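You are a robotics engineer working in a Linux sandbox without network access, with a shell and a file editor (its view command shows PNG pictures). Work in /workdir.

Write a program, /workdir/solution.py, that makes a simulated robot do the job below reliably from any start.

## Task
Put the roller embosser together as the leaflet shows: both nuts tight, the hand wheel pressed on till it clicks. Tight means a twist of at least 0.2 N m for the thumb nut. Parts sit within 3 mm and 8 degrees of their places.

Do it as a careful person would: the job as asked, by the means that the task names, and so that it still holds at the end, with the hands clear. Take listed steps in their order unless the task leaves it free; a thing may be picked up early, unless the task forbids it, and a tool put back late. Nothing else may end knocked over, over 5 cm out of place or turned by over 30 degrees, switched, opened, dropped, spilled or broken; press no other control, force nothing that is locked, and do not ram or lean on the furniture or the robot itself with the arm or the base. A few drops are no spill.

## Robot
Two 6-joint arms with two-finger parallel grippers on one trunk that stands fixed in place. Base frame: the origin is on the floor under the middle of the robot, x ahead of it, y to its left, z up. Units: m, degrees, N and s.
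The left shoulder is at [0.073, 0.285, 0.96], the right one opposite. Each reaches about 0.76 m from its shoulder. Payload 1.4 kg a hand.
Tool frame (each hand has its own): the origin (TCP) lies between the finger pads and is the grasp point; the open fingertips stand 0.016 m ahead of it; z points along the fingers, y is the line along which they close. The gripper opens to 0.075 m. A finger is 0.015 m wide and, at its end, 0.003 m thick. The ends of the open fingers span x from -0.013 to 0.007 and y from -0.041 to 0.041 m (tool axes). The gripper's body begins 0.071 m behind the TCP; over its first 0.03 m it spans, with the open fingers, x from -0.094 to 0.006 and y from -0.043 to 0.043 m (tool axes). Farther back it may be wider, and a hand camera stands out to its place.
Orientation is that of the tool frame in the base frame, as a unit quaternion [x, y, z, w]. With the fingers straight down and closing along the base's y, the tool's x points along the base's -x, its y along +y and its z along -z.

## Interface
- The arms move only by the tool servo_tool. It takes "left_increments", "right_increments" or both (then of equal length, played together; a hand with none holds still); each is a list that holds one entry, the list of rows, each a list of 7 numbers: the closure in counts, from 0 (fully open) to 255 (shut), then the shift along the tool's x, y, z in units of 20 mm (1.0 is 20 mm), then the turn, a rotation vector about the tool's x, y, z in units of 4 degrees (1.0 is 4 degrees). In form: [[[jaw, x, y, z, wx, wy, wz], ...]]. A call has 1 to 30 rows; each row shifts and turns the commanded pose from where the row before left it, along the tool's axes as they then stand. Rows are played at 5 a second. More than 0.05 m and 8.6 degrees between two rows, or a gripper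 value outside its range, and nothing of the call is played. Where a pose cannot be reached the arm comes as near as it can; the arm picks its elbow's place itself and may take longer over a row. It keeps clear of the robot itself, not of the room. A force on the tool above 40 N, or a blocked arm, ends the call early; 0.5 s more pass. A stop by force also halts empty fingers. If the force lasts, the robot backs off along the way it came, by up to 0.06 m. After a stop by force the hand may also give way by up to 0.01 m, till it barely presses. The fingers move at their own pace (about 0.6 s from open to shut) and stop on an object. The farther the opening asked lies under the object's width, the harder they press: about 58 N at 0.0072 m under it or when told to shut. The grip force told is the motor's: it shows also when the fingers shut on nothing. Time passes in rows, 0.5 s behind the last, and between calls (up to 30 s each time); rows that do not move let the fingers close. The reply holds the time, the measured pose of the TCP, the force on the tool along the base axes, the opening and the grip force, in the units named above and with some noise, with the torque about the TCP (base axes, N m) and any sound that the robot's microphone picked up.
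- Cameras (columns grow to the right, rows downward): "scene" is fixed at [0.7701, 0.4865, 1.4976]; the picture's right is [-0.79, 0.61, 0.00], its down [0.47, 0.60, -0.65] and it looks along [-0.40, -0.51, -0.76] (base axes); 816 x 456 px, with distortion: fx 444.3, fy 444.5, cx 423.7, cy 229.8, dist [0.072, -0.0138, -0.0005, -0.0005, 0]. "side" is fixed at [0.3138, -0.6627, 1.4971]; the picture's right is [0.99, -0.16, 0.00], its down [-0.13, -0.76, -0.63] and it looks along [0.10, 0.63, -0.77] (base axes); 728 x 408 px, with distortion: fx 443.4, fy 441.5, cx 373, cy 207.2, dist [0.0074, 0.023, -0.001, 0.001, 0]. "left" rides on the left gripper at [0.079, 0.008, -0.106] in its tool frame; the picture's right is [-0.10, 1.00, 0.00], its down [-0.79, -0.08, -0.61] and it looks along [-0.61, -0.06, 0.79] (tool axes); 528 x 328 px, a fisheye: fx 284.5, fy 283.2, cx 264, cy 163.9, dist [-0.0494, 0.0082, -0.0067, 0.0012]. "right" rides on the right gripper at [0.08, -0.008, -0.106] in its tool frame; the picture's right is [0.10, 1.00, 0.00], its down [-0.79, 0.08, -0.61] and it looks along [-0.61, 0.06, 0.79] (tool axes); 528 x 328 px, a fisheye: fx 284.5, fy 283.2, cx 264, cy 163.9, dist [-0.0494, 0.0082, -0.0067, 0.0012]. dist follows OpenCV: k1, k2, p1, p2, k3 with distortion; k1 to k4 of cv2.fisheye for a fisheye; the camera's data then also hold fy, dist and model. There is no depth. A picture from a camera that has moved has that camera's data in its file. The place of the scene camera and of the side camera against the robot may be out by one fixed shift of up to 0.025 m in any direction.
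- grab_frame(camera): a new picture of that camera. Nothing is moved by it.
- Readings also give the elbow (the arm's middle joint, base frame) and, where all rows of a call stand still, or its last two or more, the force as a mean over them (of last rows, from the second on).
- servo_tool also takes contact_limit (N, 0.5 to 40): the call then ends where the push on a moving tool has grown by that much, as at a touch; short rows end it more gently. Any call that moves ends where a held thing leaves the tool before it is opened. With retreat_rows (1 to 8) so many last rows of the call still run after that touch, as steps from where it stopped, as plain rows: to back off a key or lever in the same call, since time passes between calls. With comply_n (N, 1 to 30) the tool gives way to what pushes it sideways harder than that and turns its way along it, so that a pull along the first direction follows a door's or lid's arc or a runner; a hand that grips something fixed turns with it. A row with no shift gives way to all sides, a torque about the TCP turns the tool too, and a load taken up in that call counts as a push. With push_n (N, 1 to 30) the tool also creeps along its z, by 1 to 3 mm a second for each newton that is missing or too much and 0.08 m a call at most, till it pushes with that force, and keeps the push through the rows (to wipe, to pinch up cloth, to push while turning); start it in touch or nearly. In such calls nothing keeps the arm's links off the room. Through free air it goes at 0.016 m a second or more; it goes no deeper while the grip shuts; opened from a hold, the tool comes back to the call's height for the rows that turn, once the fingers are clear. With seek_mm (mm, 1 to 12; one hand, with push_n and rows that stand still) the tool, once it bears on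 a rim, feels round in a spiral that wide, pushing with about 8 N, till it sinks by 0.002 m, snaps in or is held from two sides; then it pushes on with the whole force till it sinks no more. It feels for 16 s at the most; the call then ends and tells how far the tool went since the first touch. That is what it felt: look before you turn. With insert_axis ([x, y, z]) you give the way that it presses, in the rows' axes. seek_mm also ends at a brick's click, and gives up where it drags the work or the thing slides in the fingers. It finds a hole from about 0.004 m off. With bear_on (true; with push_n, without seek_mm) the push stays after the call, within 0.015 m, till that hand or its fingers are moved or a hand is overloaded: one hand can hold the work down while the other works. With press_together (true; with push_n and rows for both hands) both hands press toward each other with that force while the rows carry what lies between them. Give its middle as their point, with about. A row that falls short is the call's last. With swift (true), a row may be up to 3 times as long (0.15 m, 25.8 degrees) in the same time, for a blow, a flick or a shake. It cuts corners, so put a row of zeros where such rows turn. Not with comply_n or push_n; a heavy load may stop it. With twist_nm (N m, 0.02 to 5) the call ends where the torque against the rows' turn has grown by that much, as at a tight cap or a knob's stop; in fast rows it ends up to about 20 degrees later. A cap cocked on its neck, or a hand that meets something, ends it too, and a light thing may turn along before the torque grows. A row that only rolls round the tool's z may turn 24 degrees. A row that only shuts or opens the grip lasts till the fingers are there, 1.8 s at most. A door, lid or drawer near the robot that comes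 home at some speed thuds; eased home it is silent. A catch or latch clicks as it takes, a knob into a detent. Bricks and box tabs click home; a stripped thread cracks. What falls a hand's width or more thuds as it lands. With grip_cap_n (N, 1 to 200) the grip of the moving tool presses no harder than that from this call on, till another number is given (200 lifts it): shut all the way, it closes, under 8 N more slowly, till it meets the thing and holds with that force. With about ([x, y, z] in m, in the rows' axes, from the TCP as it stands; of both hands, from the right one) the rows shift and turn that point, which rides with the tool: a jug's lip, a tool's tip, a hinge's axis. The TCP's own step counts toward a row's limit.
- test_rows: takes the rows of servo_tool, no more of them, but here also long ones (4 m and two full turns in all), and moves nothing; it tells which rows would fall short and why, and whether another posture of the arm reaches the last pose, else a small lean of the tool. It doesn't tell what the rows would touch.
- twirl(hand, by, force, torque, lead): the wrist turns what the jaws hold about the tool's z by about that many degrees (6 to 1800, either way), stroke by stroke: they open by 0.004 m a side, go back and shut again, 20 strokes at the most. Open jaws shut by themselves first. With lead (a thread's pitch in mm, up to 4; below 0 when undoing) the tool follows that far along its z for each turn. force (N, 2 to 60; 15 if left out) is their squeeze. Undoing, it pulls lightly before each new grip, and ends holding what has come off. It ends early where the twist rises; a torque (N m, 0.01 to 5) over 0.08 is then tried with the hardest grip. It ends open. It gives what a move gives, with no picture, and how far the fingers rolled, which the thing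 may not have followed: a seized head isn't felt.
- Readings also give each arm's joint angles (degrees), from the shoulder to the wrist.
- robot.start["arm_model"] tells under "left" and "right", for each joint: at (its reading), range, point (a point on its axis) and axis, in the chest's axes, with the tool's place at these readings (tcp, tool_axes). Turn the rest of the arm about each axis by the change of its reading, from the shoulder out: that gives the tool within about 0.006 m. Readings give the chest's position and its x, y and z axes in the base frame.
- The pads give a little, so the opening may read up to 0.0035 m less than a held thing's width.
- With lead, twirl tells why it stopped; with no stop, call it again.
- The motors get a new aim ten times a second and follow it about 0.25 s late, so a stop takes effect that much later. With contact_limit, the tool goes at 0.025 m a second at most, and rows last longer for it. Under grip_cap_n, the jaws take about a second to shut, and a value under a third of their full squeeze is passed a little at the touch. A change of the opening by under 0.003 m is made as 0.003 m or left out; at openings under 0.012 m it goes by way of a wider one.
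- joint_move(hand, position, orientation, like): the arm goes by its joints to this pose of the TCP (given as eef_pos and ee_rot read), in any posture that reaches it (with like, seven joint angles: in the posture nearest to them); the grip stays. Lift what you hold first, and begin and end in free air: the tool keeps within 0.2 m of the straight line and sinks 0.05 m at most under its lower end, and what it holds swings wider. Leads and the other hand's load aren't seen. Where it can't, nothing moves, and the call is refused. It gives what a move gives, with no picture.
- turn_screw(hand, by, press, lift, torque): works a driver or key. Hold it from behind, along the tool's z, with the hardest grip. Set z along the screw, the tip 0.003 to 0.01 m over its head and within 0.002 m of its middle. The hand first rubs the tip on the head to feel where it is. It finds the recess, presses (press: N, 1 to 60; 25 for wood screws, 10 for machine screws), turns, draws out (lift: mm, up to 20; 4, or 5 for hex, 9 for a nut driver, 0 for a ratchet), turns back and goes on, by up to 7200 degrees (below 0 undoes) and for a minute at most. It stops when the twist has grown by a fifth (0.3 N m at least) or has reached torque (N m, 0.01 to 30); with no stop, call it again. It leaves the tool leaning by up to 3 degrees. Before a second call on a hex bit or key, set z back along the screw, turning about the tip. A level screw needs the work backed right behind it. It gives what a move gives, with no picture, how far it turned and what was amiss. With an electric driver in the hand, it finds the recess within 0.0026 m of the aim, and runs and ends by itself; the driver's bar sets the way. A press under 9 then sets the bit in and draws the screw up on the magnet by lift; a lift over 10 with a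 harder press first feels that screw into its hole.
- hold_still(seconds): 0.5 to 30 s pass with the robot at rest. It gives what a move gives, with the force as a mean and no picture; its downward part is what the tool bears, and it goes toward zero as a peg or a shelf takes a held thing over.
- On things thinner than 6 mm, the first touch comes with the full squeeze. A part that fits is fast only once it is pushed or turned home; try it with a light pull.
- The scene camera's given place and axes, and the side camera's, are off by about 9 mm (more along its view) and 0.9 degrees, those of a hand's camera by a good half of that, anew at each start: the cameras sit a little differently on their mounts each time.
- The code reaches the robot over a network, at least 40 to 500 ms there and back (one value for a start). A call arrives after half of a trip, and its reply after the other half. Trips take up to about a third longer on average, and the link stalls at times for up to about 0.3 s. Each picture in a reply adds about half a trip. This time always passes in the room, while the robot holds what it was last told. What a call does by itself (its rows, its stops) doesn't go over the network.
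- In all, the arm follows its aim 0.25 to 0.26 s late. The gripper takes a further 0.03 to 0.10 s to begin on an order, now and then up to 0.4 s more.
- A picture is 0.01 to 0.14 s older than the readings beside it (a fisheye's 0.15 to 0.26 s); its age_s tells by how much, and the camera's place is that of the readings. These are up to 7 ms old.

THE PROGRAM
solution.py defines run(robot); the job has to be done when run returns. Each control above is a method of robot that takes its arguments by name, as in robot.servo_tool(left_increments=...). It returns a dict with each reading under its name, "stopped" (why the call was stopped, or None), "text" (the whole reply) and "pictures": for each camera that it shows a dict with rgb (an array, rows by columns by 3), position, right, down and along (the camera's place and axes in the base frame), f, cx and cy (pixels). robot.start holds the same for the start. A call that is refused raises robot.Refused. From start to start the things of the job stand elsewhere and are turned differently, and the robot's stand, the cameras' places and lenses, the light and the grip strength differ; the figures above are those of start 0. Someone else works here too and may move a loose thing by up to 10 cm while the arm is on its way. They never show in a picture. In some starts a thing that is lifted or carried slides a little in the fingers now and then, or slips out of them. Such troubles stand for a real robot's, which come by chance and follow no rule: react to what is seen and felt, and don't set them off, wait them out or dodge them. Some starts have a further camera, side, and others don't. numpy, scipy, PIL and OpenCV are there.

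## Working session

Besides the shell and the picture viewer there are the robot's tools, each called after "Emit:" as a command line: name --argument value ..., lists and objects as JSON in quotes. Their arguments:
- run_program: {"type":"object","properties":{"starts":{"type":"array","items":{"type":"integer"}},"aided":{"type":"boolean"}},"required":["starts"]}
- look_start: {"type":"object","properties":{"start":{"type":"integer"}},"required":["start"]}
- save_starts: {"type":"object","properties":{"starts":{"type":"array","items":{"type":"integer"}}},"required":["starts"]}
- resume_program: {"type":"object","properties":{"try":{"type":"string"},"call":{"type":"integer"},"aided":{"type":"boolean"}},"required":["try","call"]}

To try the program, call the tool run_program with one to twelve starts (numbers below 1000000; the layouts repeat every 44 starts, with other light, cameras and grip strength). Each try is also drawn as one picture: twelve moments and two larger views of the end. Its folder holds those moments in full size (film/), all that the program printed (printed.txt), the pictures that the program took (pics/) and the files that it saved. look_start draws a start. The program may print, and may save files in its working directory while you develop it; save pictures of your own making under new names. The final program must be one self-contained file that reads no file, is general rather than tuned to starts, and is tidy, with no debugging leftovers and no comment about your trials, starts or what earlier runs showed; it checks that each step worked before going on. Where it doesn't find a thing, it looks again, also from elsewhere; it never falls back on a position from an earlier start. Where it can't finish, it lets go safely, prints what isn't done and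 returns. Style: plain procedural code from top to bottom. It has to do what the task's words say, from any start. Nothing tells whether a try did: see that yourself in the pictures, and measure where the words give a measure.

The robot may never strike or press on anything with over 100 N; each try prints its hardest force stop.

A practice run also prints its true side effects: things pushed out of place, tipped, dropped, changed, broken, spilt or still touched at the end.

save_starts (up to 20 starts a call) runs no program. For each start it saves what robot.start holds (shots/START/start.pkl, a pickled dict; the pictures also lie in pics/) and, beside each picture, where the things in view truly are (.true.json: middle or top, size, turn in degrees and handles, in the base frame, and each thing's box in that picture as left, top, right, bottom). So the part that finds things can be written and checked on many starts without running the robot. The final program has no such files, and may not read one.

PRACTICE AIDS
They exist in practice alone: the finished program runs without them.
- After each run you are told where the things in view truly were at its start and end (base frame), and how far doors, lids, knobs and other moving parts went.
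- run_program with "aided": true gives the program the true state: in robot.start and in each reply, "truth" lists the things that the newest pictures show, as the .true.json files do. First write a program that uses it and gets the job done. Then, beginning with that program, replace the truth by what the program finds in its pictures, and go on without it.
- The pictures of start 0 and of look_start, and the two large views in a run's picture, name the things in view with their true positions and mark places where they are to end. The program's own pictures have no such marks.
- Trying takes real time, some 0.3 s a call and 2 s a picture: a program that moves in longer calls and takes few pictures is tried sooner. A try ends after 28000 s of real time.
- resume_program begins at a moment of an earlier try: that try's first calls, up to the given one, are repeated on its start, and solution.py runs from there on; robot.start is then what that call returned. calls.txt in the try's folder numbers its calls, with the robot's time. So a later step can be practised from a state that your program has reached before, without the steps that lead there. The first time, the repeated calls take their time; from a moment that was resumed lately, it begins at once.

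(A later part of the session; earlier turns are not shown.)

```bash
cd /workdir; cat src/k_plan.py
```

```text
# ---------------------------------------------------------------- planning how to take a part and where to put it

def seat(kind, name, y, z, x=0.0, turned=np.eye(4)):
    return {"kind": kind, "name": name, "pose": shift(x * MM, y * MM, z * MM) @ turned}


def pair(kind, name, z, turned=np.eye(4)):
    return [seat(kind, name, AXIS_Y, z, x, turned) for x in (-SLOT_X, SLOT_X)]


# The parts' places in the frame, in the leaflet's order.
SEATS = (pair("half", "lower half bearing", SILL + 7) + [seat("rubber", "rubber roller", AXIS_Y, SILL + 14)]
         + pair("double", "double bearing", SILL + 29) + [seat("flower", "flower roller", AXIS_Y, SILL + 44)]
         + pair("half", "upper half bearing", SILL + 51, turn(X, 180)) + pair("pad", "spring pad", SILL + 64)
         + [seat("bridge", "top bridge", AXIS_Y, POST_TOP + 3)]
         + [seat("nut", "thumb nut", AXIS_Y + s * STUD_Y, POST_TOP + 11, s * SLOT_X) for s in (-1, 1)]
         + [seat("feed", "feed plate", FEED_Y, FEED_TOP + 5.5), seat("wheel", "hand wheel", AXIS_Y, SILL + 14, 104)])
SLIDERS = ("half", "double", "pad")
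SMALL = SLIDERS + ("nut",)
HALF_TURNS = [np.eye(4), turn(Z, 180)]
ALL_HALF_TURNS = HALF_TURNS + [turn(X, 180), turn(Y, 180)]
ROLLS = [turn(X, angle) for angle in range(0, 360, 10)]
# The turns after which a part is the same as before.
SYMMETRIES = {"half": HALF_TURNS, "double": ALL_HALF_TURNS, "pad": ALL_HALF_TURNS, "bridge": HALF_TURNS, "feed": HALF_TURNS,
              "rubber": ROLLS, "flower": ROLLS, "wheel": ROLLS,
              "nut": [turn(Z, angle) @ turn(X, over) for angle in range(0, 360, 15) for over in (0, 180)]}
LOOK_ALIKES = dict(SYMMETRIES, wheel=[roll @ half for roll in ROLLS for half in HALF_TURNS])


def patch(*boxes):
    """Points a millimetre apart on flat boxes."""
    return np.vstack([np.stack(np.meshgrid(*[spaced(*sorted(span), 1) for span in np.reshape(box, (3, 2))]), -1).reshape(-1, 3) for box in boxes])


def pinches(axis, width, lobes, anchors, depths, least, angles=range(0, 360, 10), extra=0.0):
    """Grasps across an axis, with an anchor so far before the TCP, whose fingers cover the least area (mm2) of each lobe."""
    closing, first, found = np.eye(3)[axis], Z if axis < 2 else X, []
    for angle in angles:
        along = -spin(np.radians(angle) * closing) @ first
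        for sign in (1, -1):
            axes = np.transpose([np.cross(sign * closing, along), sign * closing, along])
            for anchor in anchors:
                for aside, depth in [(aside, depth) for aside in (0, -4) for depth in depths]:
                    tcp = anchor - axes @ (aside, 0, depth)
                    x, _, z = np.transpose((np.vstack(lobes) - tcp) @ axes)
                    covered = (z < 14.5) & (x < 5.5) & (x > np.interp(-z, -FINGER[:, 0], FINGER[:, 1]) + 1)
                    area = min(part.sum() for part in np.split(covered, len(lobes)))
                    if area >= least:
                        cost = extra + 12 * np.sqrt(least / area) + 0.3 * abs(aside) + 0.08 * np.linalg.norm(anchor)
                        found.append((pose(axes, tcp * MM), width * MM, cost, axis))
    return found


def slider_grasps(height, upper, lower):
    top, middle = height / 2, [np.zeros(3)]
    face = patch((0, 0, -5.5, 5.5, lower - top, top - upper), *[(0, 0, t * 5.5, t * 16, -top, top) for t in (-1, 1)])
    depths = (5, 9, 12, 15, 19) if height > 20 else (5, 8, 10, 11.5, 13, 14.5)
    return (pinches(0, 19, [face], middle, depths, 40)
            + pinches(1, 32, [patch((s * 6.5, s * 9.5, 0, 0, -top, top)) for s in (-1, 1)], middle, depths, 5, extra=8)
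            + [grasp for s in (-1, 1) for grasp in pinches(1, 32, [patch((s * 6.5, s * 9.5, 0, 0, -top, top))], [s * 8 * X], (6, 10), 22, extra=30)]
            + pinches(2, height, [patch((-9.5, 9.5, t * 5.5, t * 11, 0, 0)) for t in (-1, 1)], middle, (5, 8, 10), 8, extra=5))


def make_grasps(kind):
    """The grasps of a kind of part: poses of the tool in its frame, widths, costs and closing axes."""
    from_above, middle = range(-50, 51, 10), [np.zeros(3)]
    if kind in SLIDERS:
        found = slider_grasps(*{"half": (14, 5, 0), "double": (30, 5, 5), "pad": (12, 0, 0)}[kind])
    elif kind in ROLLERS:
        found = pinches(1, 30, [patch((-49, 49, 0, 0, -1.5, 1.5))], np.outer((0, -15, 15, -28, 28), X), (8.5, 10.5), 30, from_above)
    elif kind == "bridge":
        found = pinches(1, 24, [patch((-66, 66, 0, 0, -3, 3))], np.outer((0, -25, 25, -50, 50), X), (9, 11, 12.5, 14, 14.7, 15.5), 10, from_above)
        found += pinches(0, 24, [patch((80, 80, 13, 30, -3, 3))], [np.array([80, 22.5, 0])], (11, 12.5, 14), 15, from_above, 30)
        found += pinches(0, 24, [patch((80, 80, -13, -30, -3, 3))], [np.array([80, -22.5, 0])], (11, 12.5, 14), 15, from_above, 30)
    elif kind == "feed":
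        found = pinches(1, 44, [patch((-66, 66, 0, 0, -5.5, -1.5))], np.outer((0, -20, 20), X) - 3.5 * Z, (8, 10, 12), 25, from_above)
        found += pinches(0, 3, [patch((48.5, 48.5, -22, 22, -1.5, 5.5))], np.outer((-12, 12), Y) + (48.5, 0, 2), (11, 12.5, 14), 20, from_above)
    elif kind == "nut":
        found = pinches(1, 26, [patch((-1.5, 1.5, 0, 0, -5, 5))], middle, (9, 11, 12, 13.5), 12, range(-90, 91, 10))
        found += pinches(2, 10, [patch((-9, 9, -9, 9, 0, 0))], middle, (10, 14), 40, [90], 5)
    else:
        found = pinches(1, 48, [patch((-7, 7, 0, 0, -1.5, 1.5))], middle, (5, 9, 12, 14), 16, range(-60, 61, 10))
        found += pinches(0, 14, [patch((0, 0, -17, 17, -17, 17))], middle, (10, 18), 60, [0], 5)
    return dict(zip(("poses", "widths", "costs", "axes"), map(np.array, zip(*found))))


def rise_past(pieces, points, direction, margin):
    """How far the points have to move in a direction to be past the convex pieces, grown by the margin, for good."""
    planes, starts = np.vstack(pieces), np.cumsum([0] + [len(piece) for piece in pieces[:-1]])
    slope = planes[:, :3] @ direction
    slope[np.abs(slope) < 1e-6] = 1e-6
    where = (margin - planes[:, 3:] - planes[:, :3] @ points.T) / slope[:, None]
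    leave = np.minimum.reduceat(np.where(slope[:, None] > 0, where, np.inf), starts)
    enter = np.maximum.reduceat(np.where(slope[:, None] < 0, where, -np.inf), starts)
    return leave[enter < leave].max(initial=-1.0)


def needed_rise(tool, opening, things, direction, margin):
    """How far the gripper has to be drawn back in a direction to be clear of the things from there on."""
    gripper, rises = gripper_shape(opening), [-1.0]
    for thing in things:
        local = inverse(thing["pose"]) @ tool
        points, corners, way = apply(local, gripper["points"]), thing["shape"]["corners"], direction @ thing["pose"][:3, :3]
        low, high = corners.min(0) - 0.03, corners.max(0) + 0.03
        near = ((points > low) & (points < high)).all(1)
        if near.any():
            rises.append(rise_past(thing["shape"]["pieces"], points[near], way, margin))
            if thing["kind"] not in ("ground", "leaflet", "stand"):
                edges = apply(inverse(local), thing["shape"]["points"][::2])
                rises.append(rise_past(gripper["pieces"], edges[np.abs(edges[:, 1]) < 0.07], -direction @ tool[:3, :3], margin))
    return max(rises)


# The gripper's outermost points: those of a finger, which move with it, and those of the body and the camera.
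FINGER_POINTS = np.array([(6, 0, 16), (-4.7, 0, 16), (6, 2.6, 16), (-4.7, 2.6, 16), (-13.2, 2, 8), (-12, 8, -12), (-45, 7, -26), (-94, 10, -42)]) * MM
BODY_POINTS = np.array([(x, y, z) for x, half_width, z in ((-96, 48, -56), (8, 48, -56), (98, 22, -92)) for y in (-half_width, 0, half_width)]) * MM
LEAST_GAP = {"bridge": 0.2 * MM, "nut": 0.8 * MM}
# How far a part may be left to fall or slide into its place, and onto the mat.
MOST_DROP, MOST_DROP_ON_MAT = {"half": 18 * MM, "double": 12 * MM, "pad": 6 * MM, "rubber": 3 * MM, "flower": 3 * MM}, 5 * MM
REGRASP_COST = 45
# The last stretch to a grasp runs along the fingers.
APPROACH = 0.018
# Turns of the tool against a grasp (degrees). A part squares itself in closing fingers, and falls flat where it is let go tipped.
SQUARE = [(0, 0, 0)]
ASKEW = [(a, 0, b) for a in (0, 12, -12, 24, -24) for b in (0, 12, -12, 24, -24)]
TIPPED = [(0, a, 0) for a in (0, 12, -12, 24, -24)]


def outer_points(tools, openings):
    """For each tool pose and opening, the gripper's outermost points."""
    finger = FINGER_POINTS + np.multiply.outer(openings, Y / 2)[:, None]
    points = np.hstack([finger, finger * (1, -1, 1), np.tile(BODY_POINTS, (len(tools), 1, 1))])
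    return points @ tools[:, :3, :3].transpose(0, 2, 1) + tools[:, None, :3, 3]


def touching(points, things):
    """Which sets of points have one inside one of the things."""
    found = np.zeros(len(points), bool)
    if len(points):
        low, high = points.min((0, 1)), points.max((0, 1))
        for thing in things:
            corners = apply(thing["pose"], thing["shape"]["corners"])
            if (corners.min(0) < high).all() and (corners.max(0) > low).all():
                near = ((points > corners.min(0)) & (points < corners.max(0))).all(2) & ~found[:, None]
                found[np.nonzero(near)[0][distance_to(thing["shape"]["pieces"], apply(inverse(thing["pose"]), points[near])) < 0]] = True
    return found


def reach_costs(cell, tools, delicate=False):
    """For each arm and tool pose, a cost that grows with the tilt, near the joints' ends and where the arm has failed before."""
    costs, tilts = [], np.degrees(np.arccos(np.clip(-tools[:, 2, 2], -1, 1)))
    for arm in cell["arms"]:
        room = joint_room(arm, tools)
        close = np.maximum(0.15 - np.hypot(*(tools[:, :2, 3] - arm["shoulder"][:2]).T), 0)
        roll = np.abs(np.degrees(joints_at(arm, tools)[:, 4:])) @ (0.05, 0.03)
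        failures = sum((np.linalg.norm(tools[:, :2, 3] - one[:2, 3], axis=1) < 0.03) & ((tools[:, :3, :3] * one[:3, :3]).sum((1, 2)) > 2.88)
                       for one in arm["shunned"])
        costs.append(np.where(room > 0, 0.2 * np.maximum(9 - room, 0) ** 2 + 1000 * close + roll + 25 * failures, np.inf))
    return np.array(costs) + 0.005 * tilts ** 2 + 0.02 * delicate * np.maximum(tilts - 15, 0) ** 2


def hover_pose(tool):
    return shift(z=0.022) @ tool @ shift(z=-APPROACH)


def obstacles(cell, thing):
    """What the hand has to keep clear of when it handles a part. The leaflet can only stand behind a small part."""
    behind = apply(inverse(cell["mat"]["pose"]) @ thing["pose"], thing["shape"]["corners"])[:, 0].max() - LEAFLET_ON_MAT[0, 3]
    leaflet = make_thing("leaflet", cell["mat"]["pose"] @ shift(max(behind, 0) * (thing["kind"] in SMALL)) @ LEAFLET_ON_MAT)
    return [other for other in cell["things"] + [cell["rests"], cell["rim"], leaflet] if other is not thing]


def station(cell, thing, where, role, skews=SQUARE):
    """A pose where a part is taken, laid down or seated, with the costs of that by arm, variant (symmetry and skew) and grasp."""
    kind = thing["kind"]
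    if kind not in cell["grasps"]:
        cell["grasps"][kind] = make_grasps(kind)
    grasps, symmetries = cell["grasps"][kind], np.array(SYMMETRIES[kind] * len(skews))
    skews = np.repeat(skews, len(SYMMETRIES[kind]), axis=0)
    turns = np.array([nudged(np.eye(4), np.r_[0, 0, 0, np.radians(skew)], 0.01 * Z) for skew in skews])
    poses, sizes = where @ symmetries, np.linalg.norm(skews, axis=1)
    usable = np.einsum("vi,gij,vj->vg", poses[:, 2, :3], grasps["poses"][:, :3, :3], turns[:, :3, 2]) < -0.55
    if role == "seat":
        usable &= grasps["axes"] == (0 if kind in SLIDERS + ("feed",) else 1)
    variant, grasp = np.nonzero(usable)
    tools = poses[variant] @ grasps["poses"][grasp] @ turns[variant]
    drops = {"take": 0 * sizes, "lay": MOST_DROP_ON_MAT + 0.2 * MM * sizes, "seat": 0 * sizes + MOST_DROP.get(kind, 0)}[role]
    points = outer_points(tools, grasps["widths"][grasp] + 5 * MM) + drops[variant, None, None] * Z
    free = ~touching(points, [cell["ground"], STAND] + obstacles(cell, thing))
    costs = np.full((2,) + usable.shape, np.inf, np.float32)
    costs[:, variant[free], grasp[free]] = reach_costs(cell, tools[free], role == "seat" and kind in SMALL) + grasps["costs"][grasp[free]] / 2 + sizes[variant[free]]
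    return {"role": role, "poses": poses, "symmetries": symmetries, "turns": turns, "sizes": sizes, "drops": drops,
            "costs": costs, "best": costs.min(1), "checked": {}}


def check_grasp(cell, thing, place, variant, grasp):
    """Raises the cost of a grasp at a station by what stands in its way, and notes how it is done. Returns the rise in cost."""
    kind, grasps, others = thing["kind"], cell["grasps"][thing["kind"]], obstacles(cell, thing)
    tool, width = place["poses"][variant] @ grasps["poses"][grasp] @ place["turns"][variant], grasps["widths"][grasp]
    held, rise, extra = tool @ inverse(grasps["poses"][grasp]), 0.0, np.inf
    way = cell["frame"]["pose"][:3, 0] if (kind, place["role"]) == ("wheel", "seat") else Z
    if place["role"] == "take":
        for side, margin, cost in ((7, 3, 0), (4.5, 2, 6), (3, 0.8, 20)):
            opening = min(width + (2 * side + 0.45 * place["sizes"][variant]) * MM, 0.074)
            if (needed_rise(tool, opening, [cell["ground"]], Z, LEAST_GAP.get(kind, 1.2 * MM)) <= 0
                    and needed_rise(tool, opening, others, -tool[:3, 2], margin * MM) <= 0):
                eye = apply(hover_pose(tool), cell["arms"][0]["mount"][:3, 3] * (1, 0, 1))
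                extra = cost + 40 * blocked(STAND["shape"]["pieces"], thing["pose"][None, :3, 3] - 0.015 * X, eye)[0]
                break
    else:
        opening = width + (5 if place["role"] == "seat" else 12) * MM
        rise = max(needed_rise(tool, opening, others + [cell["ground"]], way, 1.5 * MM), needed_rise(tool, width, others, way, 1.5 * MM), 0)
        if place["role"] == "lay":
            rise = max(rise, cell["mat"]["pose"][2, 3] - apply(held, thing["shape"]["corners"])[:, 2].min())
        if rise <= place["drops"][variant]:
            extra = 700 * rise
    passed = (tool, tool @ shift(z=-APPROACH) if place["role"] == "take" else shift(*0.055 * way[:2]) @ tool)
    if extra < np.inf and any(needed_rise(one, opening, [STAND], Z, 0.01) > 0 for one in passed):
        extra = np.inf
    place["checked"][variant, grasp] = {"opening": opening, "rise": rise, "held": held, "pose": place["poses"][variant],
                                        "symmetry": place["symmetries"][variant], "skew": place["turns"][variant]}
    place["costs"][:, variant, grasp] += extra
    place["best"][:, grasp] = place["costs"][:, :, grasp].min(1)
    return extra


def cheapest_way(start, stages, goal):
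    """The cheapest series of moves from the start by way of up to two stages: its cost, and for each move its ends, arm and grasp."""
    arriving, onward = [goal["best"]], []
    if stages:
        laying, taking = [np.array([stage[end]["best"] for stage in stages]) for end in (0, 1)]
        for _ in range(2):
            onward.append((taking + arriving[-1]).min((1, 2)) + REGRASP_COST)
            arriving.append((laying + onward[-1][:, None, None]).min(0))
    totals = [(start["best"] + table).min() for table in arriving]
    moves, here = [], start
    for level in range(int(np.argmin(totals)), -1, -1):
        arm, grasp = np.unravel_index((here["best"] + arriving[level]).argmin(), here["best"].shape)
        there, following = stages[np.argmin(laying[:, arm, grasp] + onward[level - 1])] if level else (goal, None)
        moves.append((here, there, arm, grasp))
        here = following
    return min(totals), moves


def first_move(cell, thing, start, stages, goal, bound=np.inf):
    """The first move on the cheapest way all of whose grasps are free of obstacles, or None if that costs more than the bound."""
    for _ in range(1500):
        cost, moves = cheapest_way(start, stages, goal)
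        if cost >= bound:
            break
        ends = [(place, place["costs"][arm, :, grasp].argmin(), grasp) for here, there, arm, grasp in moves for place in (here, there)]
        if not any(end[1:] not in end[0]["checked"] and check_grasp(cell, thing, *end) > 2 for end in ends):
            (_, there, arm, grasp), grasps = moves[0], cell["grasps"][thing["kind"]]
            taking, release = [place["checked"][variant, grasp] for place, variant, _ in ends[:2]]
            return {"cost": cost, "moves": len(moves), "thing": thing, "arm": cell["arms"][arm], "final": there["role"] == "seat", "release": release,
                    "grasp": grasps["poses"][grasp], "width": grasps["widths"][grasp], **{key: taking[key] for key in ("opening", "symmetry", "skew")}}
    return None


def room_on_mat(cell, things):
    """For each spot of the grid, how far it is from the things; tall things count as nearer."""
    room = np.full(GRID.shape[:2], np.inf)
    for thing in things:
        points = apply(inverse(cell["mat"]["pose"]) @ thing["pose"], thing["shape"]["skin"])
        for height in (-1, 0.02, 0.04, 0.08):
            free = np.ones(GRID.shape[:2], np.uint8)
            free[grid_places(points[points[:, 2] > height])] = 0
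            room = np.minimum(room, 4 * MM * cv2.distanceTransform(free, cv2.DIST_L2, 5) - 0.6 * max(height, 0))
    return room


def grid_places(points):
    """The rows and columns of the grid's spots nearest to points given on the mat."""
    places = ((points[..., :2] - GRID[0, 0, :2]) / (4 * MM)).round().astype(int)
    return tuple(np.moveaxis(np.clip(places, 0, np.array(GRID.shape[:2]) - 1), -1, 0))


def useful_lies(kind):
    """The ways of lying from which a part can go on toward its place."""
    return [lie for lie, _ in LIES[kind] if lie is UPRIGHT or kind == "half" and lie is not ON_END]


def resting_places(cell, thing, lies, avoid=()):
    """Poses in which the part can lie on the mat: for each lie, heading and arm, one that it reaches well and that has room round it."""
    kind, mat, found = thing["kind"], cell["mat"]["pose"], []
    room = room_on_mat(cell, cell["things"] + [cell["rests"]] + list(avoid))
    spots = GRID[::3, ::3][(np.abs(GRID[::3, ::3, :2]) < (MAT_HALF - 30) * MM).all(2)]
    distances = [np.abs(np.linalg.norm((apply(mat, spots) - arm["shoulder"])[:, :2], axis=1) - 0.31) for arm in cell["arms"]]
    for lie in lies:
        for yaw in range(0, 360 if kind == "wheel" or lie is ON_SIDE else 180, 20):
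            outline_points = spots[:, None] + apply(turn(Z, yaw) @ lie, thing["shape"]["points"][::12])
            crowding = 4 * np.maximum(0.03 - room[grid_places(outline_points)].min(1), 0)
            crowding += 2 * np.maximum(np.abs(outline_points[..., :2]) - MAT_HALF * MM, 0).max((1, 2))
            for distance in distances:
                best = np.argmin(distance + crowding + (crowding > 0.1))
                found.append(resting(cell, kind, mat @ shift(*spots[best]) @ turn(Z, yaw) @ lie))
    return found


def plan_move(cell, things, where):
    """The next move of whichever of the parts is most easily brought to a pose in the frame, or None."""
    kind, best = things[0]["kind"], None
    goal, useful, every = station(cell, things[0], where, "seat"), useful_lies(kind), [lie for lie, _ in LIES[kind]]
    for taking, lies, laying, good_enough in ((SQUARE, [], None, 55), (ASKEW, [], None, 70), (ASKEW, useful, SQUARE, 130),
                                              (ASKEW, useful, TIPPED, 260), (ASKEW, every, TIPPED, np.inf)):
        places = resting_places(cell, things[0], lies) if lies and kind not in ROLLERS else []
        stages = [(station(cell, things[0], place, "lay", laying if kind in SMALL else SQUARE), station(cell, things[0], place, "take")) for place in places]
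        for thing in things:
            start = station(cell, thing, thing["pose"], "take", taking if kind in SMALL + ("bridge",) else SQUARE)
            best = first_move(cell, thing, start, stages, goal, best["cost"] if best else np.inf) or best
        if best and best["cost"] < good_enough:
            break
    return best


def plan_aside(cell, thing, avoid):
    """A move of a part to a free spot that is clear of the things to be avoided, or None."""
    kind, best = thing["kind"], None
    start = station(cell, thing, thing["pose"], "take", ASKEW if kind in SMALL else SQUARE)
    for lies in (useful_lies(kind), [lie for lie, _ in LIES[kind]]):
        for place in [] if best else resting_places(cell, thing, lies, avoid):
            goal = station(cell, thing, place, "lay", TIPPED if kind in SMALL else SQUARE)
            best = first_move(cell, thing, start, [], goal, best["cost"] if best else np.inf) or best
    return best
```

```bash
cd /workdir; cat src/l_handle.py src/m_frame.py
```

```text
# ---------------------------------------------------------------- taking a part and setting it down

# A held part's blurred outline makes it seem nearer to the camera by this much.
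SEEN_NEARER = 1.1 * MM


def advance(cell, arm, tool, speed=0.08, share=1.0, **options):
    """Moves the command by what lies between the tool and a pose, so that the arm's present lag is made up for."""
    step = share * gap(arm["read"], reading_for(arm, tool))
    return play(cell, [(arm, line(arm["aim"], nudged(arm["aim"], step), speed))], **options)


def settle_at(cell, arm, tool, tolerance=0.8 * MM, tries=3):
    for _ in range(tries):
        distance, angle = apart(tool_now(arm), tool)
        if distance > tolerance or angle > 0.8:
            advance(cell, arm, tool, share=0.85)


def refit(cell, view, thing):
    """Fits a loose part to a close view. Returns whether it is still about there."""
    kind, guesses, others = thing["kind"], [], [other for other in cell["things"] if other is not thing]
    align(cell, view, thing)
    study_colours(cell, view, thing)
    for look_alike in [np.eye(4)] + [turn(X, 180)] * (kind == "half"):
        guess = make_thing(kind, thing["pose"] @ look_alike, spread_of((3.5 * MM, 3.5 * MM, 1.5 * MM), (1.5, 1.5, 6 if kind in SLIDERS else 1.5)))
        search_thing([view], guess, others)
        settle(cell, [view], guess, others, (4, 3, 2))
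        guesses.append(guess)
    if (thing["unsure"] or max(guess["support"] for guess in guesses) < LEAST_SUPPORT[kind] + 0.12) and SHAPES[kind]["radius"] < 0.04:
        turns = [pose(cell["mat"]["pose"][:3, :3]) @ one for one in orientations(kind)]
        guesses += filter(None, [fit_at(cell, [view], [evidence(view, kind)], kind, thing["pose"][:3, 3], turns, others, 0.014)])
    best = max(guesses, key=merit)
    appraise([view], best, others)
    if kind == "half":
        best["pose"] = with_groove(view, best["pose"], thing["pose"])
    else:
        best["pose"] = min((best["pose"] @ same for same in LOOK_ALIKES[kind]), key=lambda one: apart(one, thing["pose"])[1])
    there = borne_out(best, not thing["unsure"])
    thing.update(pose=best["pose"], support=best["support"], unsure=False)
    return there


def edges_from(cell, arm, tool, thing):
    """The edges of a thing that the hand's camera would show with the tool at this pose."""
    view = dict(cell["blank view"], arm=arm, camera=tool @ arm["mount"], opening=arm["asked"])
    return edges_of(view, thing, *visible_outline(view, thing, cell["things"]))


def go_to_see(cell, arm, thing, ways, earlier=()):
    """Takes the hand to a new side from which its camera shows well where a thing is along these directions."""
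    choices = []
    for aside in range(-90, 91, 30):
        for tilt in (10, 30):
            tool, cost = viewpoint(cell, arm, thing["pose"][:3, 3], 0.16 + thing["shape"]["radius"], aside, tilt)
            edges, camera = edges_from(cell, arm, tool, thing), tool @ arm["mount"]
            shown = (edges["length"] @ np.abs(edges["slope"] @ (ways @ camera[:3, :3]).T)).min() * MM
            repeats = sum(apart(camera, other["camera"])[1] < 25 for other in earlier)
            choices.append((np.log(shown + 1) - 0.01 * cost - 0.002 * apart(tool_now(arm), tool)[1] - 2 * repeats, tool))
    travel(cell, arm, max(choices, key=lambda choice: choice[0])[1])


def grasp_pose(plan):
    """The planned grasp on the part as it is now known."""
    return plan["thing"]["pose"] @ plan["symmetry"] @ plan["grasp"] @ plan["skew"]


def hover_over(cell, plan):
    """Brings the open fingers over the part and looks at it, first from elsewhere if it is hidden from there. Returns whether it is there."""
    arm, thing = plan["arm"], plan["thing"]
    park(cell, other_arm(cell, arm))
    arm["asked"] = max(plan["opening"], 0.04)
    screened = not thing["seat"] and edges_from(cell, arm, hover_pose(grasp_pose(plan)), thing)["length"].sum() < 130
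    if screened:
        go_to_see(cell, arm, thing, np.array([X, Y]))
        if not refit(cell, take_view(cell, arm), thing):
            return False
    travel(cell, arm, hover_pose(grasp_pose(plan)))
    if thing["seat"]:
        return look_at_frame(cell, arm)["frame seen"]
    if screened:
        align(cell, take_view(cell, arm))
    return screened or refit(cell, take_view(cell, arm), thing)


def take(cell, plan):
    """Closes the fingers on the part and lifts it. Returns whether it is in the hand."""
    arm, thing, tool = plan["arm"], plan["thing"], grasp_pose(plan)
    arm["asked"] = plan["opening"]
    advance(cell, arm, tool @ shift(z=-APPROACH))
    settle_at(cell, arm, tool @ shift(z=-APPROACH), 1.2 * MM, 2)
    advance(cell, arm, tool)
    settle_at(cell, arm, tool, 1.2 * MM, 1)
    set_opening(cell, arm, 0.0)
    if not grips(arm, plan["width"]):
        thing["unsure"] = True
        arm["shunned"].append(tool)
        let_go(cell, arm, plan["opening"], -APPROACH * tool[:3, 2])
        return False
    arm["in hand"] = arm["as taken"] = squared_up(inverse(tool_now(arm)) @ thing["pose"] @ plan["symmetry"], inverse(plan["grasp"]))
    arm["way back"] = {"held": tool_now(arm) @ arm["in hand"], "pose": thing["pose"], "rise": 0.0, "opening": plan["opening"]}
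    arm["held"], arm["width"], thing["seat"] = thing, plan["width"], None
    advance(cell, arm, shift(z=0.03) @ tool_now(arm))
    return True


def squared_up(in_hand, planned):
    """The pose in the hand that the closing fingers leave: as planned, but for what can slide between flat pads."""
    return nudged(planned, gap(planned, in_hand) * (1, 0, 1, 0, 1, 0))


def let_go(cell, arm, opening, away):
    """Opens the fingers, draws the hand back so far, and raises it clear of everything."""
    arm["held"] = None
    set_opening(cell, arm, opening)
    back = shift(*away) @ tool_now(arm)
    way = [reading_for(arm, tool) for tool in (back, shift(z=needed_lift(cell, arm, back)) @ back)]
    way = [nudged(arm["aim"], gap(arm["read"], reading)) for reading in way]
    play(cell, [(arm, line(arm["aim"], way[0], 0.06) + line(way[0], way[1], 0.12))])


def move_frame(cell, where):
    """Notes a new pose of the frame, with all that is in it."""
    for thing in cell["things"]:
        if thing["seat"]:
            thing["pose"] = where @ thing["seat"]["pose"]
    cell["frame"]["pose"] = where


def fit_held(cell, view):
    """Fits the pose in the hand of what the hand holds: as it was taken, or slid in the fingers if that fits clearly better."""
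    arm = view["arm"]
    tool, guesses = tool_now(arm), []
    others = [thing for thing in cell["things"] if thing is not arm["held"]]
    swivel = 1.2 if arm["held"]["kind"] in SMALL else 4
    for slide in (1, 3.5):
        spread = spread_of(np.array([1.5 * slide, 0.6, 1.2 * slide]) * MM, (1.2, swivel * slide, 1.2), tool[:3, :3])
        guess = make_thing(arm["held"]["kind"], tool @ arm["in hand"], spread)
        guess["expected"] = tool @ arm["as taken"]
        search_thing([view], guess, others)
        adjust([view], [guess], (4, 3, 3, 2, 2), others)
        guesses.append(guess)
    slid = merit(guesses[1]) > 1.5 * max(merit(guesses[0]), 0) + 15
    best = guesses[1] if slid else guesses[0]
    if best["seen"] > 80:
        arm["in hand"] = inverse(tool) @ shift(*SEEN_NEARER * unit((best["pose"] - view["camera"])[:3, 3])) @ best["pose"]
        arm["as taken"] = arm["in hand"] if slid else arm["as taken"]
    arm["held"].update(pose=tool @ arm["in hand"], support=best["support"], seen=best["seen"])


def set_down(cell, arm, release):
    """Lays the held part down as planned or, if the arm doesn't get there, where it was taken."""
    for release in (release, arm["way back"]):
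        thing, end = arm["held"], shift(z=release["rise"]) @ release["held"]
        if travel(cell, arm, shift(z=0.02) @ end @ inverse(arm["in hand"])):
            break
    view = take_view(cell, arm)
    align(cell, view, thing)
    fit_held(cell, view)
    settle_at(cell, arm, shift(z=0.008) @ end @ inverse(arm["in hand"]), 1.5 * MM)
    advance(cell, arm, shift(z=-2.5 * MM) @ end @ inverse(arm["in hand"]), 0.03)
    let_go(cell, arm, release["opening"], -0.025 * tool_now(arm)[:3, 2])
    thing["pose"], thing["unsure"] = release["pose"], apart(release["pose"], release["held"])[1] > 5


def look_for(cell, thing):
    """Forgets where a part was and looks for it, beginning there."""
    forget(cell, thing)
    search(cell, thing["kind"], thing["pose"][:3, 3] * (1, 1, 0) + cell["mat"]["pose"][2, 3] * Z)


def pick_up(cell, plan):
    """Looks at the part, and takes it if it lies as planned. Returns whether it is in the hand."""
    thing, before = plan["thing"], plan["thing"]["pose"]
    if not hover_over(cell, plan):
        cell["mirages"] += [before[:3, 3], thing["pose"][:3, 3]]
        look_for(cell, thing)
        return False
    distance, angle = apart(before, thing["pose"])
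    return distance < 0.008 and angle < 10 and take(cell, plan)


def recover(cell, plan):
    """After a slip: raises the empty hand and looks for the part."""
    let_go(cell, plan["arm"], plan["opening"], 0.02 * Z)
    look_for(cell, plan["thing"])


def lay_aside(cell, thing, avoid):
    """Moves a part to a free spot that is clear of the things to be avoided."""
    for _ in range(4):
        plan = any(other is thing for other in cell["things"]) and plan_aside(cell, thing, avoid)
        try:
            if plan and pick_up(cell, plan):
                set_down(cell, plan["arm"], plan["release"])
                return
        except Slip:
            recover(cell, plan)


def make_room(cell, thing):
    """Moves the nearest loose part, if it may be in the hand's way, to about half the frame's length from this one."""
    points = apply(thing["pose"], thing["shape"]["points"])
    gaps = [(distance_to(other["shape"]["pieces"], apply(inverse(other["pose"]), points)).min(), other)
            for other in loose_parts(cell) if other is not thing]
    for room, other in sorted(gaps, key=lambda pair: pair[0])[:1]:
        if room < 0.06:
            lay_aside(cell, other, [make_thing("frame", shift(*thing["pose"][:3, 3]) @ pose(cell["mat"]["pose"][:3, :3]))])


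def look_at_frame(cell, arm):
    """Takes a view and fits the frame, the hand's place and the pose of what it holds. Returns the view."""
    view = take_view(cell, arm)
    frame = make_thing("frame", cell["frame"]["pose"], spread_of((2.5 * MM, 2.5 * MM, 0.01 * MM), (0.01, 0.01, 1)))
    others = [thing for thing in cell["things"] if thing is not cell["frame"]]
    view["camera"] = tool_now(arm) @ arm["mount"]
    frame = fit_camera(view, [frame], others, (4, 3, 3, 2, 2), 0.38)[0]
    view["frame seen"] = frame["support"] > LEAST_SUPPORT["frame"] or frame["seen"] < 150
    cell["frame"]["support"] = frame["support"]
    if view["frame seen"]:
        move_frame(cell, frame["pose"])
        arm["beyond"] = gap(true_tool(arm, arm["read"]), view["camera"] @ inverse(arm["mount"]))
    view["camera"] = tool_now(arm) @ arm["mount"]
    if arm["held"]:
        fit_held(cell, view)
    return view


# ---------------------------------------------------------------- sliding the frame to where both hands reach it

WORK_SPOT, WORK_YAWS = np.array([0.39, 0.0]), (122, 114, 107)
# With its aim this far above the grasp, the soft arm bears a good half of the frame's weight.
EASING = 0.024


def clamp_fits(cell, where, spare):
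    """Whether the hand wheel can be pressed with the frame at this pose or that much nearer to the robot."""
    return all(clamp_costs(cell, shift(-nearer) @ where).min() < 20 for nearer in (0, spare))


def working_place(cell):
    """The pose for the frame: near the robot, with room to turn there, and with its back to the right arm."""
    spots = apply(cell["mat"]["pose"], [(x * MM, y * MM, 0) for x in range(-100, 53, 8) for y in range(-128, 129, 16)])
    costs = (((spots[:, :2] - WORK_SPOT) / (0.06, 0.1)) ** 2).sum(1) + 9 * (spots[:, 0] < WORK_SPOT[0] - 0.008)
    for thing in cell["things"] + [cell["rests"]]:
        if thing is not cell["frame"] and not thing["seat"]:
            points = apply(thing["pose"], thing["shape"]["points"][::6])
            room = np.linalg.norm(spots[:, None, :2] - points[:, :2], axis=2).min(1) - np.linalg.norm(BASE_HALF)
            costs += np.minimum((np.maximum(0.05 - room, 0) / 0.025) ** 4, 0.7 if thing["kind"] in SMALL else np.inf)
    ranked = sorted((cost + 0.02 * (WORK_YAWS[0] - yaw), k, yaw) for k, cost in enumerate(costs) for yaw in WORK_YAWS)
    places = [shift(*spots[k]) @ turn(Z, yaw) for _, k, yaw in ranked[:120]]
    return next((place for spare in (0.015, 0.006) for place in places if clamp_fits(cell, place, spare)), places[0])


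def frame_path(start, end):
    """Poses of the frame while it first slides and then turns."""
    step = gap(start, end) * (1, 1, 0, 0, 0, 1)
    slides, turns = int(np.linalg.norm(step[:3]) / 0.009) + 1, int(np.degrees(abs(step[5])) / 4.5) + 1
    shares = [(k / slides, 0) for k in range(slides)] + [(1, k / turns) for k in range(turns)] + [(1, 1)]
    return np.array([nudged(start, step * np.repeat(share, 3)) for share in shares])


def in_the_way(thing, path):
    points = apply(thing["pose"], thing["shape"]["points"][::6])
    gaps = [np.linalg.norm(np.maximum(np.abs(apply(inverse(one), points)[:, :2]) - BASE_HALF, 0), axis=1).min() for one in path]
    return min(gaps) < min(0.02, gaps[0] - 0.003) or gaps[-1] < 0.025


def post_grasps(cell):
    """Grasps on the frame's tall posts, with their widths, whose open fingers are clear of the frame and of what is in it."""
    found = []
    frame = [make_thing("frame", np.eye(4))] + [make_thing(thing["kind"], thing["seat"]["pose"]) for thing in cell["things"] if thing["seat"]]
    for x in (-SLOT_X, SLOT_X):
        for axis, width, y in ((0, 12, AXIS_Y - STUD_Y), (0, 12, AXIS_Y + STUD_Y), (1, 60, AXIS_Y)):
            for tilt in range(-40, 41, 10):
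                for closing in np.outer((1, -1), np.eye(3)[axis]):
                    along = -spin(np.radians(tilt) * closing) @ Z
                    tool = pose(np.transpose([np.cross(closing, along), closing, along]), np.array([x, y, 74]) * MM) @ shift(4 * MM)
                    opening = min((width + 22) * MM, 0.075)
                    if outer_points(tool[None], [opening])[0, :, 2].min() > 0.052 and needed_rise(tool, opening, frame, -along, 4 * MM) <= 0:
                        found.append((tool, width * MM, opening))
    return found


def plan_drag(cell, path):
    """The arm and grasp that take the frame farthest along its path, and the part of the path that they manage."""
    grasps, choices = post_grasps(cell), []
    if not grasps:
        return None
    tools = path @ np.array([grasp for grasp, _, _ in grasps])[:, None]
    all_costs = reach_costs(cell, tools.reshape(-1, 4, 4)).reshape(2, len(grasps), -1)
    for arm, arm_costs in zip(cell["arms"], all_costs):
        for grasp, costs in zip(grasps, arm_costs):
            count = np.argmax(np.r_[costs > 22, True])
            if count:
                choices.append((count - 0.1 * costs[:count].max() - 0.1 * costs[0], count, arm, grasp))
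    best = None
    for mark, count, arm, (grasp, width, opening) in sorted(choices, key=lambda choice: -choice[0]):
        if best and mark <= best["mark"]:
            break
        free = next((k for k in range(0, count, 3) if needed_rise(path[k] @ grasp, opening, [STAND, cell["leaflet"]], Z, 0.022) > 0), count + 2) - 2
        if free > 1 and (not best or mark - count + free > best["mark"]):
            best = {"mark": mark - count + free, "path": path[:free], "thing": cell["frame"], "arm": arm, "grasp": grasp,
                    "width": width, "opening": opening, "symmetry": np.eye(4), "skew": np.eye(4)}
    return best


def drag(cell, plan):
    """Takes the frame by a post, lifts that end off the mat, slides it along the planned path and lets it go."""
    arm, frame = plan["arm"], cell["frame"]
    settle_at(cell, arm, grasp_pose(plan) @ shift(z=-0.04), 2 * MM, 1)
    advance(cell, arm, grasp_pose(plan))
    set_opening(cell, arm, 0.0)
    if grips(arm, plan["width"]):
        in_hand, sag = inverse(tool_now(arm)) @ frame["pose"], gap(arm["read"], arm["aim"])
        tools = [one @ inverse(in_hand) for one in frame_path(frame["pose"], plan["path"][-1])]
        way = [shift(z=EASING) @ nudged(reading_for(arm, tool), sag) for tool in tools]
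        moving = play(cell, [(arm, line(arm["aim"], way[0], 0.06) + way + way[-1:])])
        for _ in range(3):
            behind = gap(tool_now(arm) @ in_hand, plan["path"][-1]) * (1, 1, 0, 0, 0, 1)
            if moving and (np.linalg.norm(behind[:2]) > 8 * MM or abs(behind[5]) > np.radians(3)):
                pivot = (arm["aim"] @ in_hand)[:3, 3]
                moving = play(cell, [(arm, line(arm["aim"], nudged(arm["aim"], 0.8 * behind, pivot), 0.05))])
        rested = tool_now(arm) @ in_hand
        move_frame(cell, shift(*rested[:2, 3], frame["pose"][2, 3]) @ turn(Z, heading(rested[:3, 0])))
        play(cell, [(arm, line(arm["aim"], nudged(reading_for(arm, frame["pose"] @ inverse(in_hand)), sag), 0.04))])
    let_go(cell, arm, plan["opening"], -0.05 * tool_now(arm)[:3, 2])


def fit_frame(cell, view, doubt):
    """Fits the frame, which may be so far (m) from where it was. Returns whether the view bears it out."""
    guess = make_thing("frame", cell["frame"]["pose"], spread_of((doubt, doubt, 0.01 * MM), (0.01, 0.01, 500 * doubt)))
    others = [thing for thing in cell["things"] if thing is not cell["frame"]]
    search_thing([view], guess, others)
    adjust([view], [guess], (5, 4, 3, 3, 2, 2), others)
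    if guess["support"] > LEAST_SUPPORT["frame"]:
        move_frame(cell, guess["pose"])
    return guess["support"] > LEAST_SUPPORT["frame"]


def find_frame(cell):
    """Looks at the frame, and searches for it if it isn't there."""
    frame = cell["frame"]
    spot = apply(frame["pose"], 0.04 * Z)
    view = view_of(cell, best_viewer(cell, spot), spot, 0.25)
    align(cell, view, frame)
    if not fit_frame(cell, view, 0.008):
        built = [thing for thing in cell["things"] if thing is frame or thing["seat"]]
        cell["things"] = [thing for thing in cell["things"] if not (thing is frame or thing["seat"])]
        search(cell, "frame", frame["pose"][:3, 3])
        if missing(cell, "frame"):
            raise Trouble("the frame was not found")
        found = cell["things"].pop()
        cell["things"] += built
        move_frame(cell, found["pose"])


def bring_frame(cell):
    """Slides and turns the frame to its working place, first laying aside what is in its way."""
    goal, frame = working_place(cell), cell["frame"]
    for _ in range(8):
        distance, angle = apart(frame["pose"], goal)
        if distance < 0.022 and angle < 10 and clamp_fits(cell, frame["pose"], 0.006):
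            return
        path = frame_path(frame["pose"], goal)
        ghosts = [make_thing("frame", one) for one in path[::-6]]
        for thing in [thing for thing in loose_parts(cell) if thing["kind"] in SMALL and in_the_way(thing, path)]:
            lay_aside(cell, thing, ghosts)
        plan = plan_drag(cell, path)
        if not plan:
            return
        arm = plan["arm"]
        park(cell, other_arm(cell, arm))
        arm["asked"] = plan["opening"]
        travel(cell, arm, grasp_pose(plan) @ shift(z=-0.06))
        if look_at_frame(cell, arm)["frame seen"]:
            drag(cell, plan)
        find_frame(cell)
```

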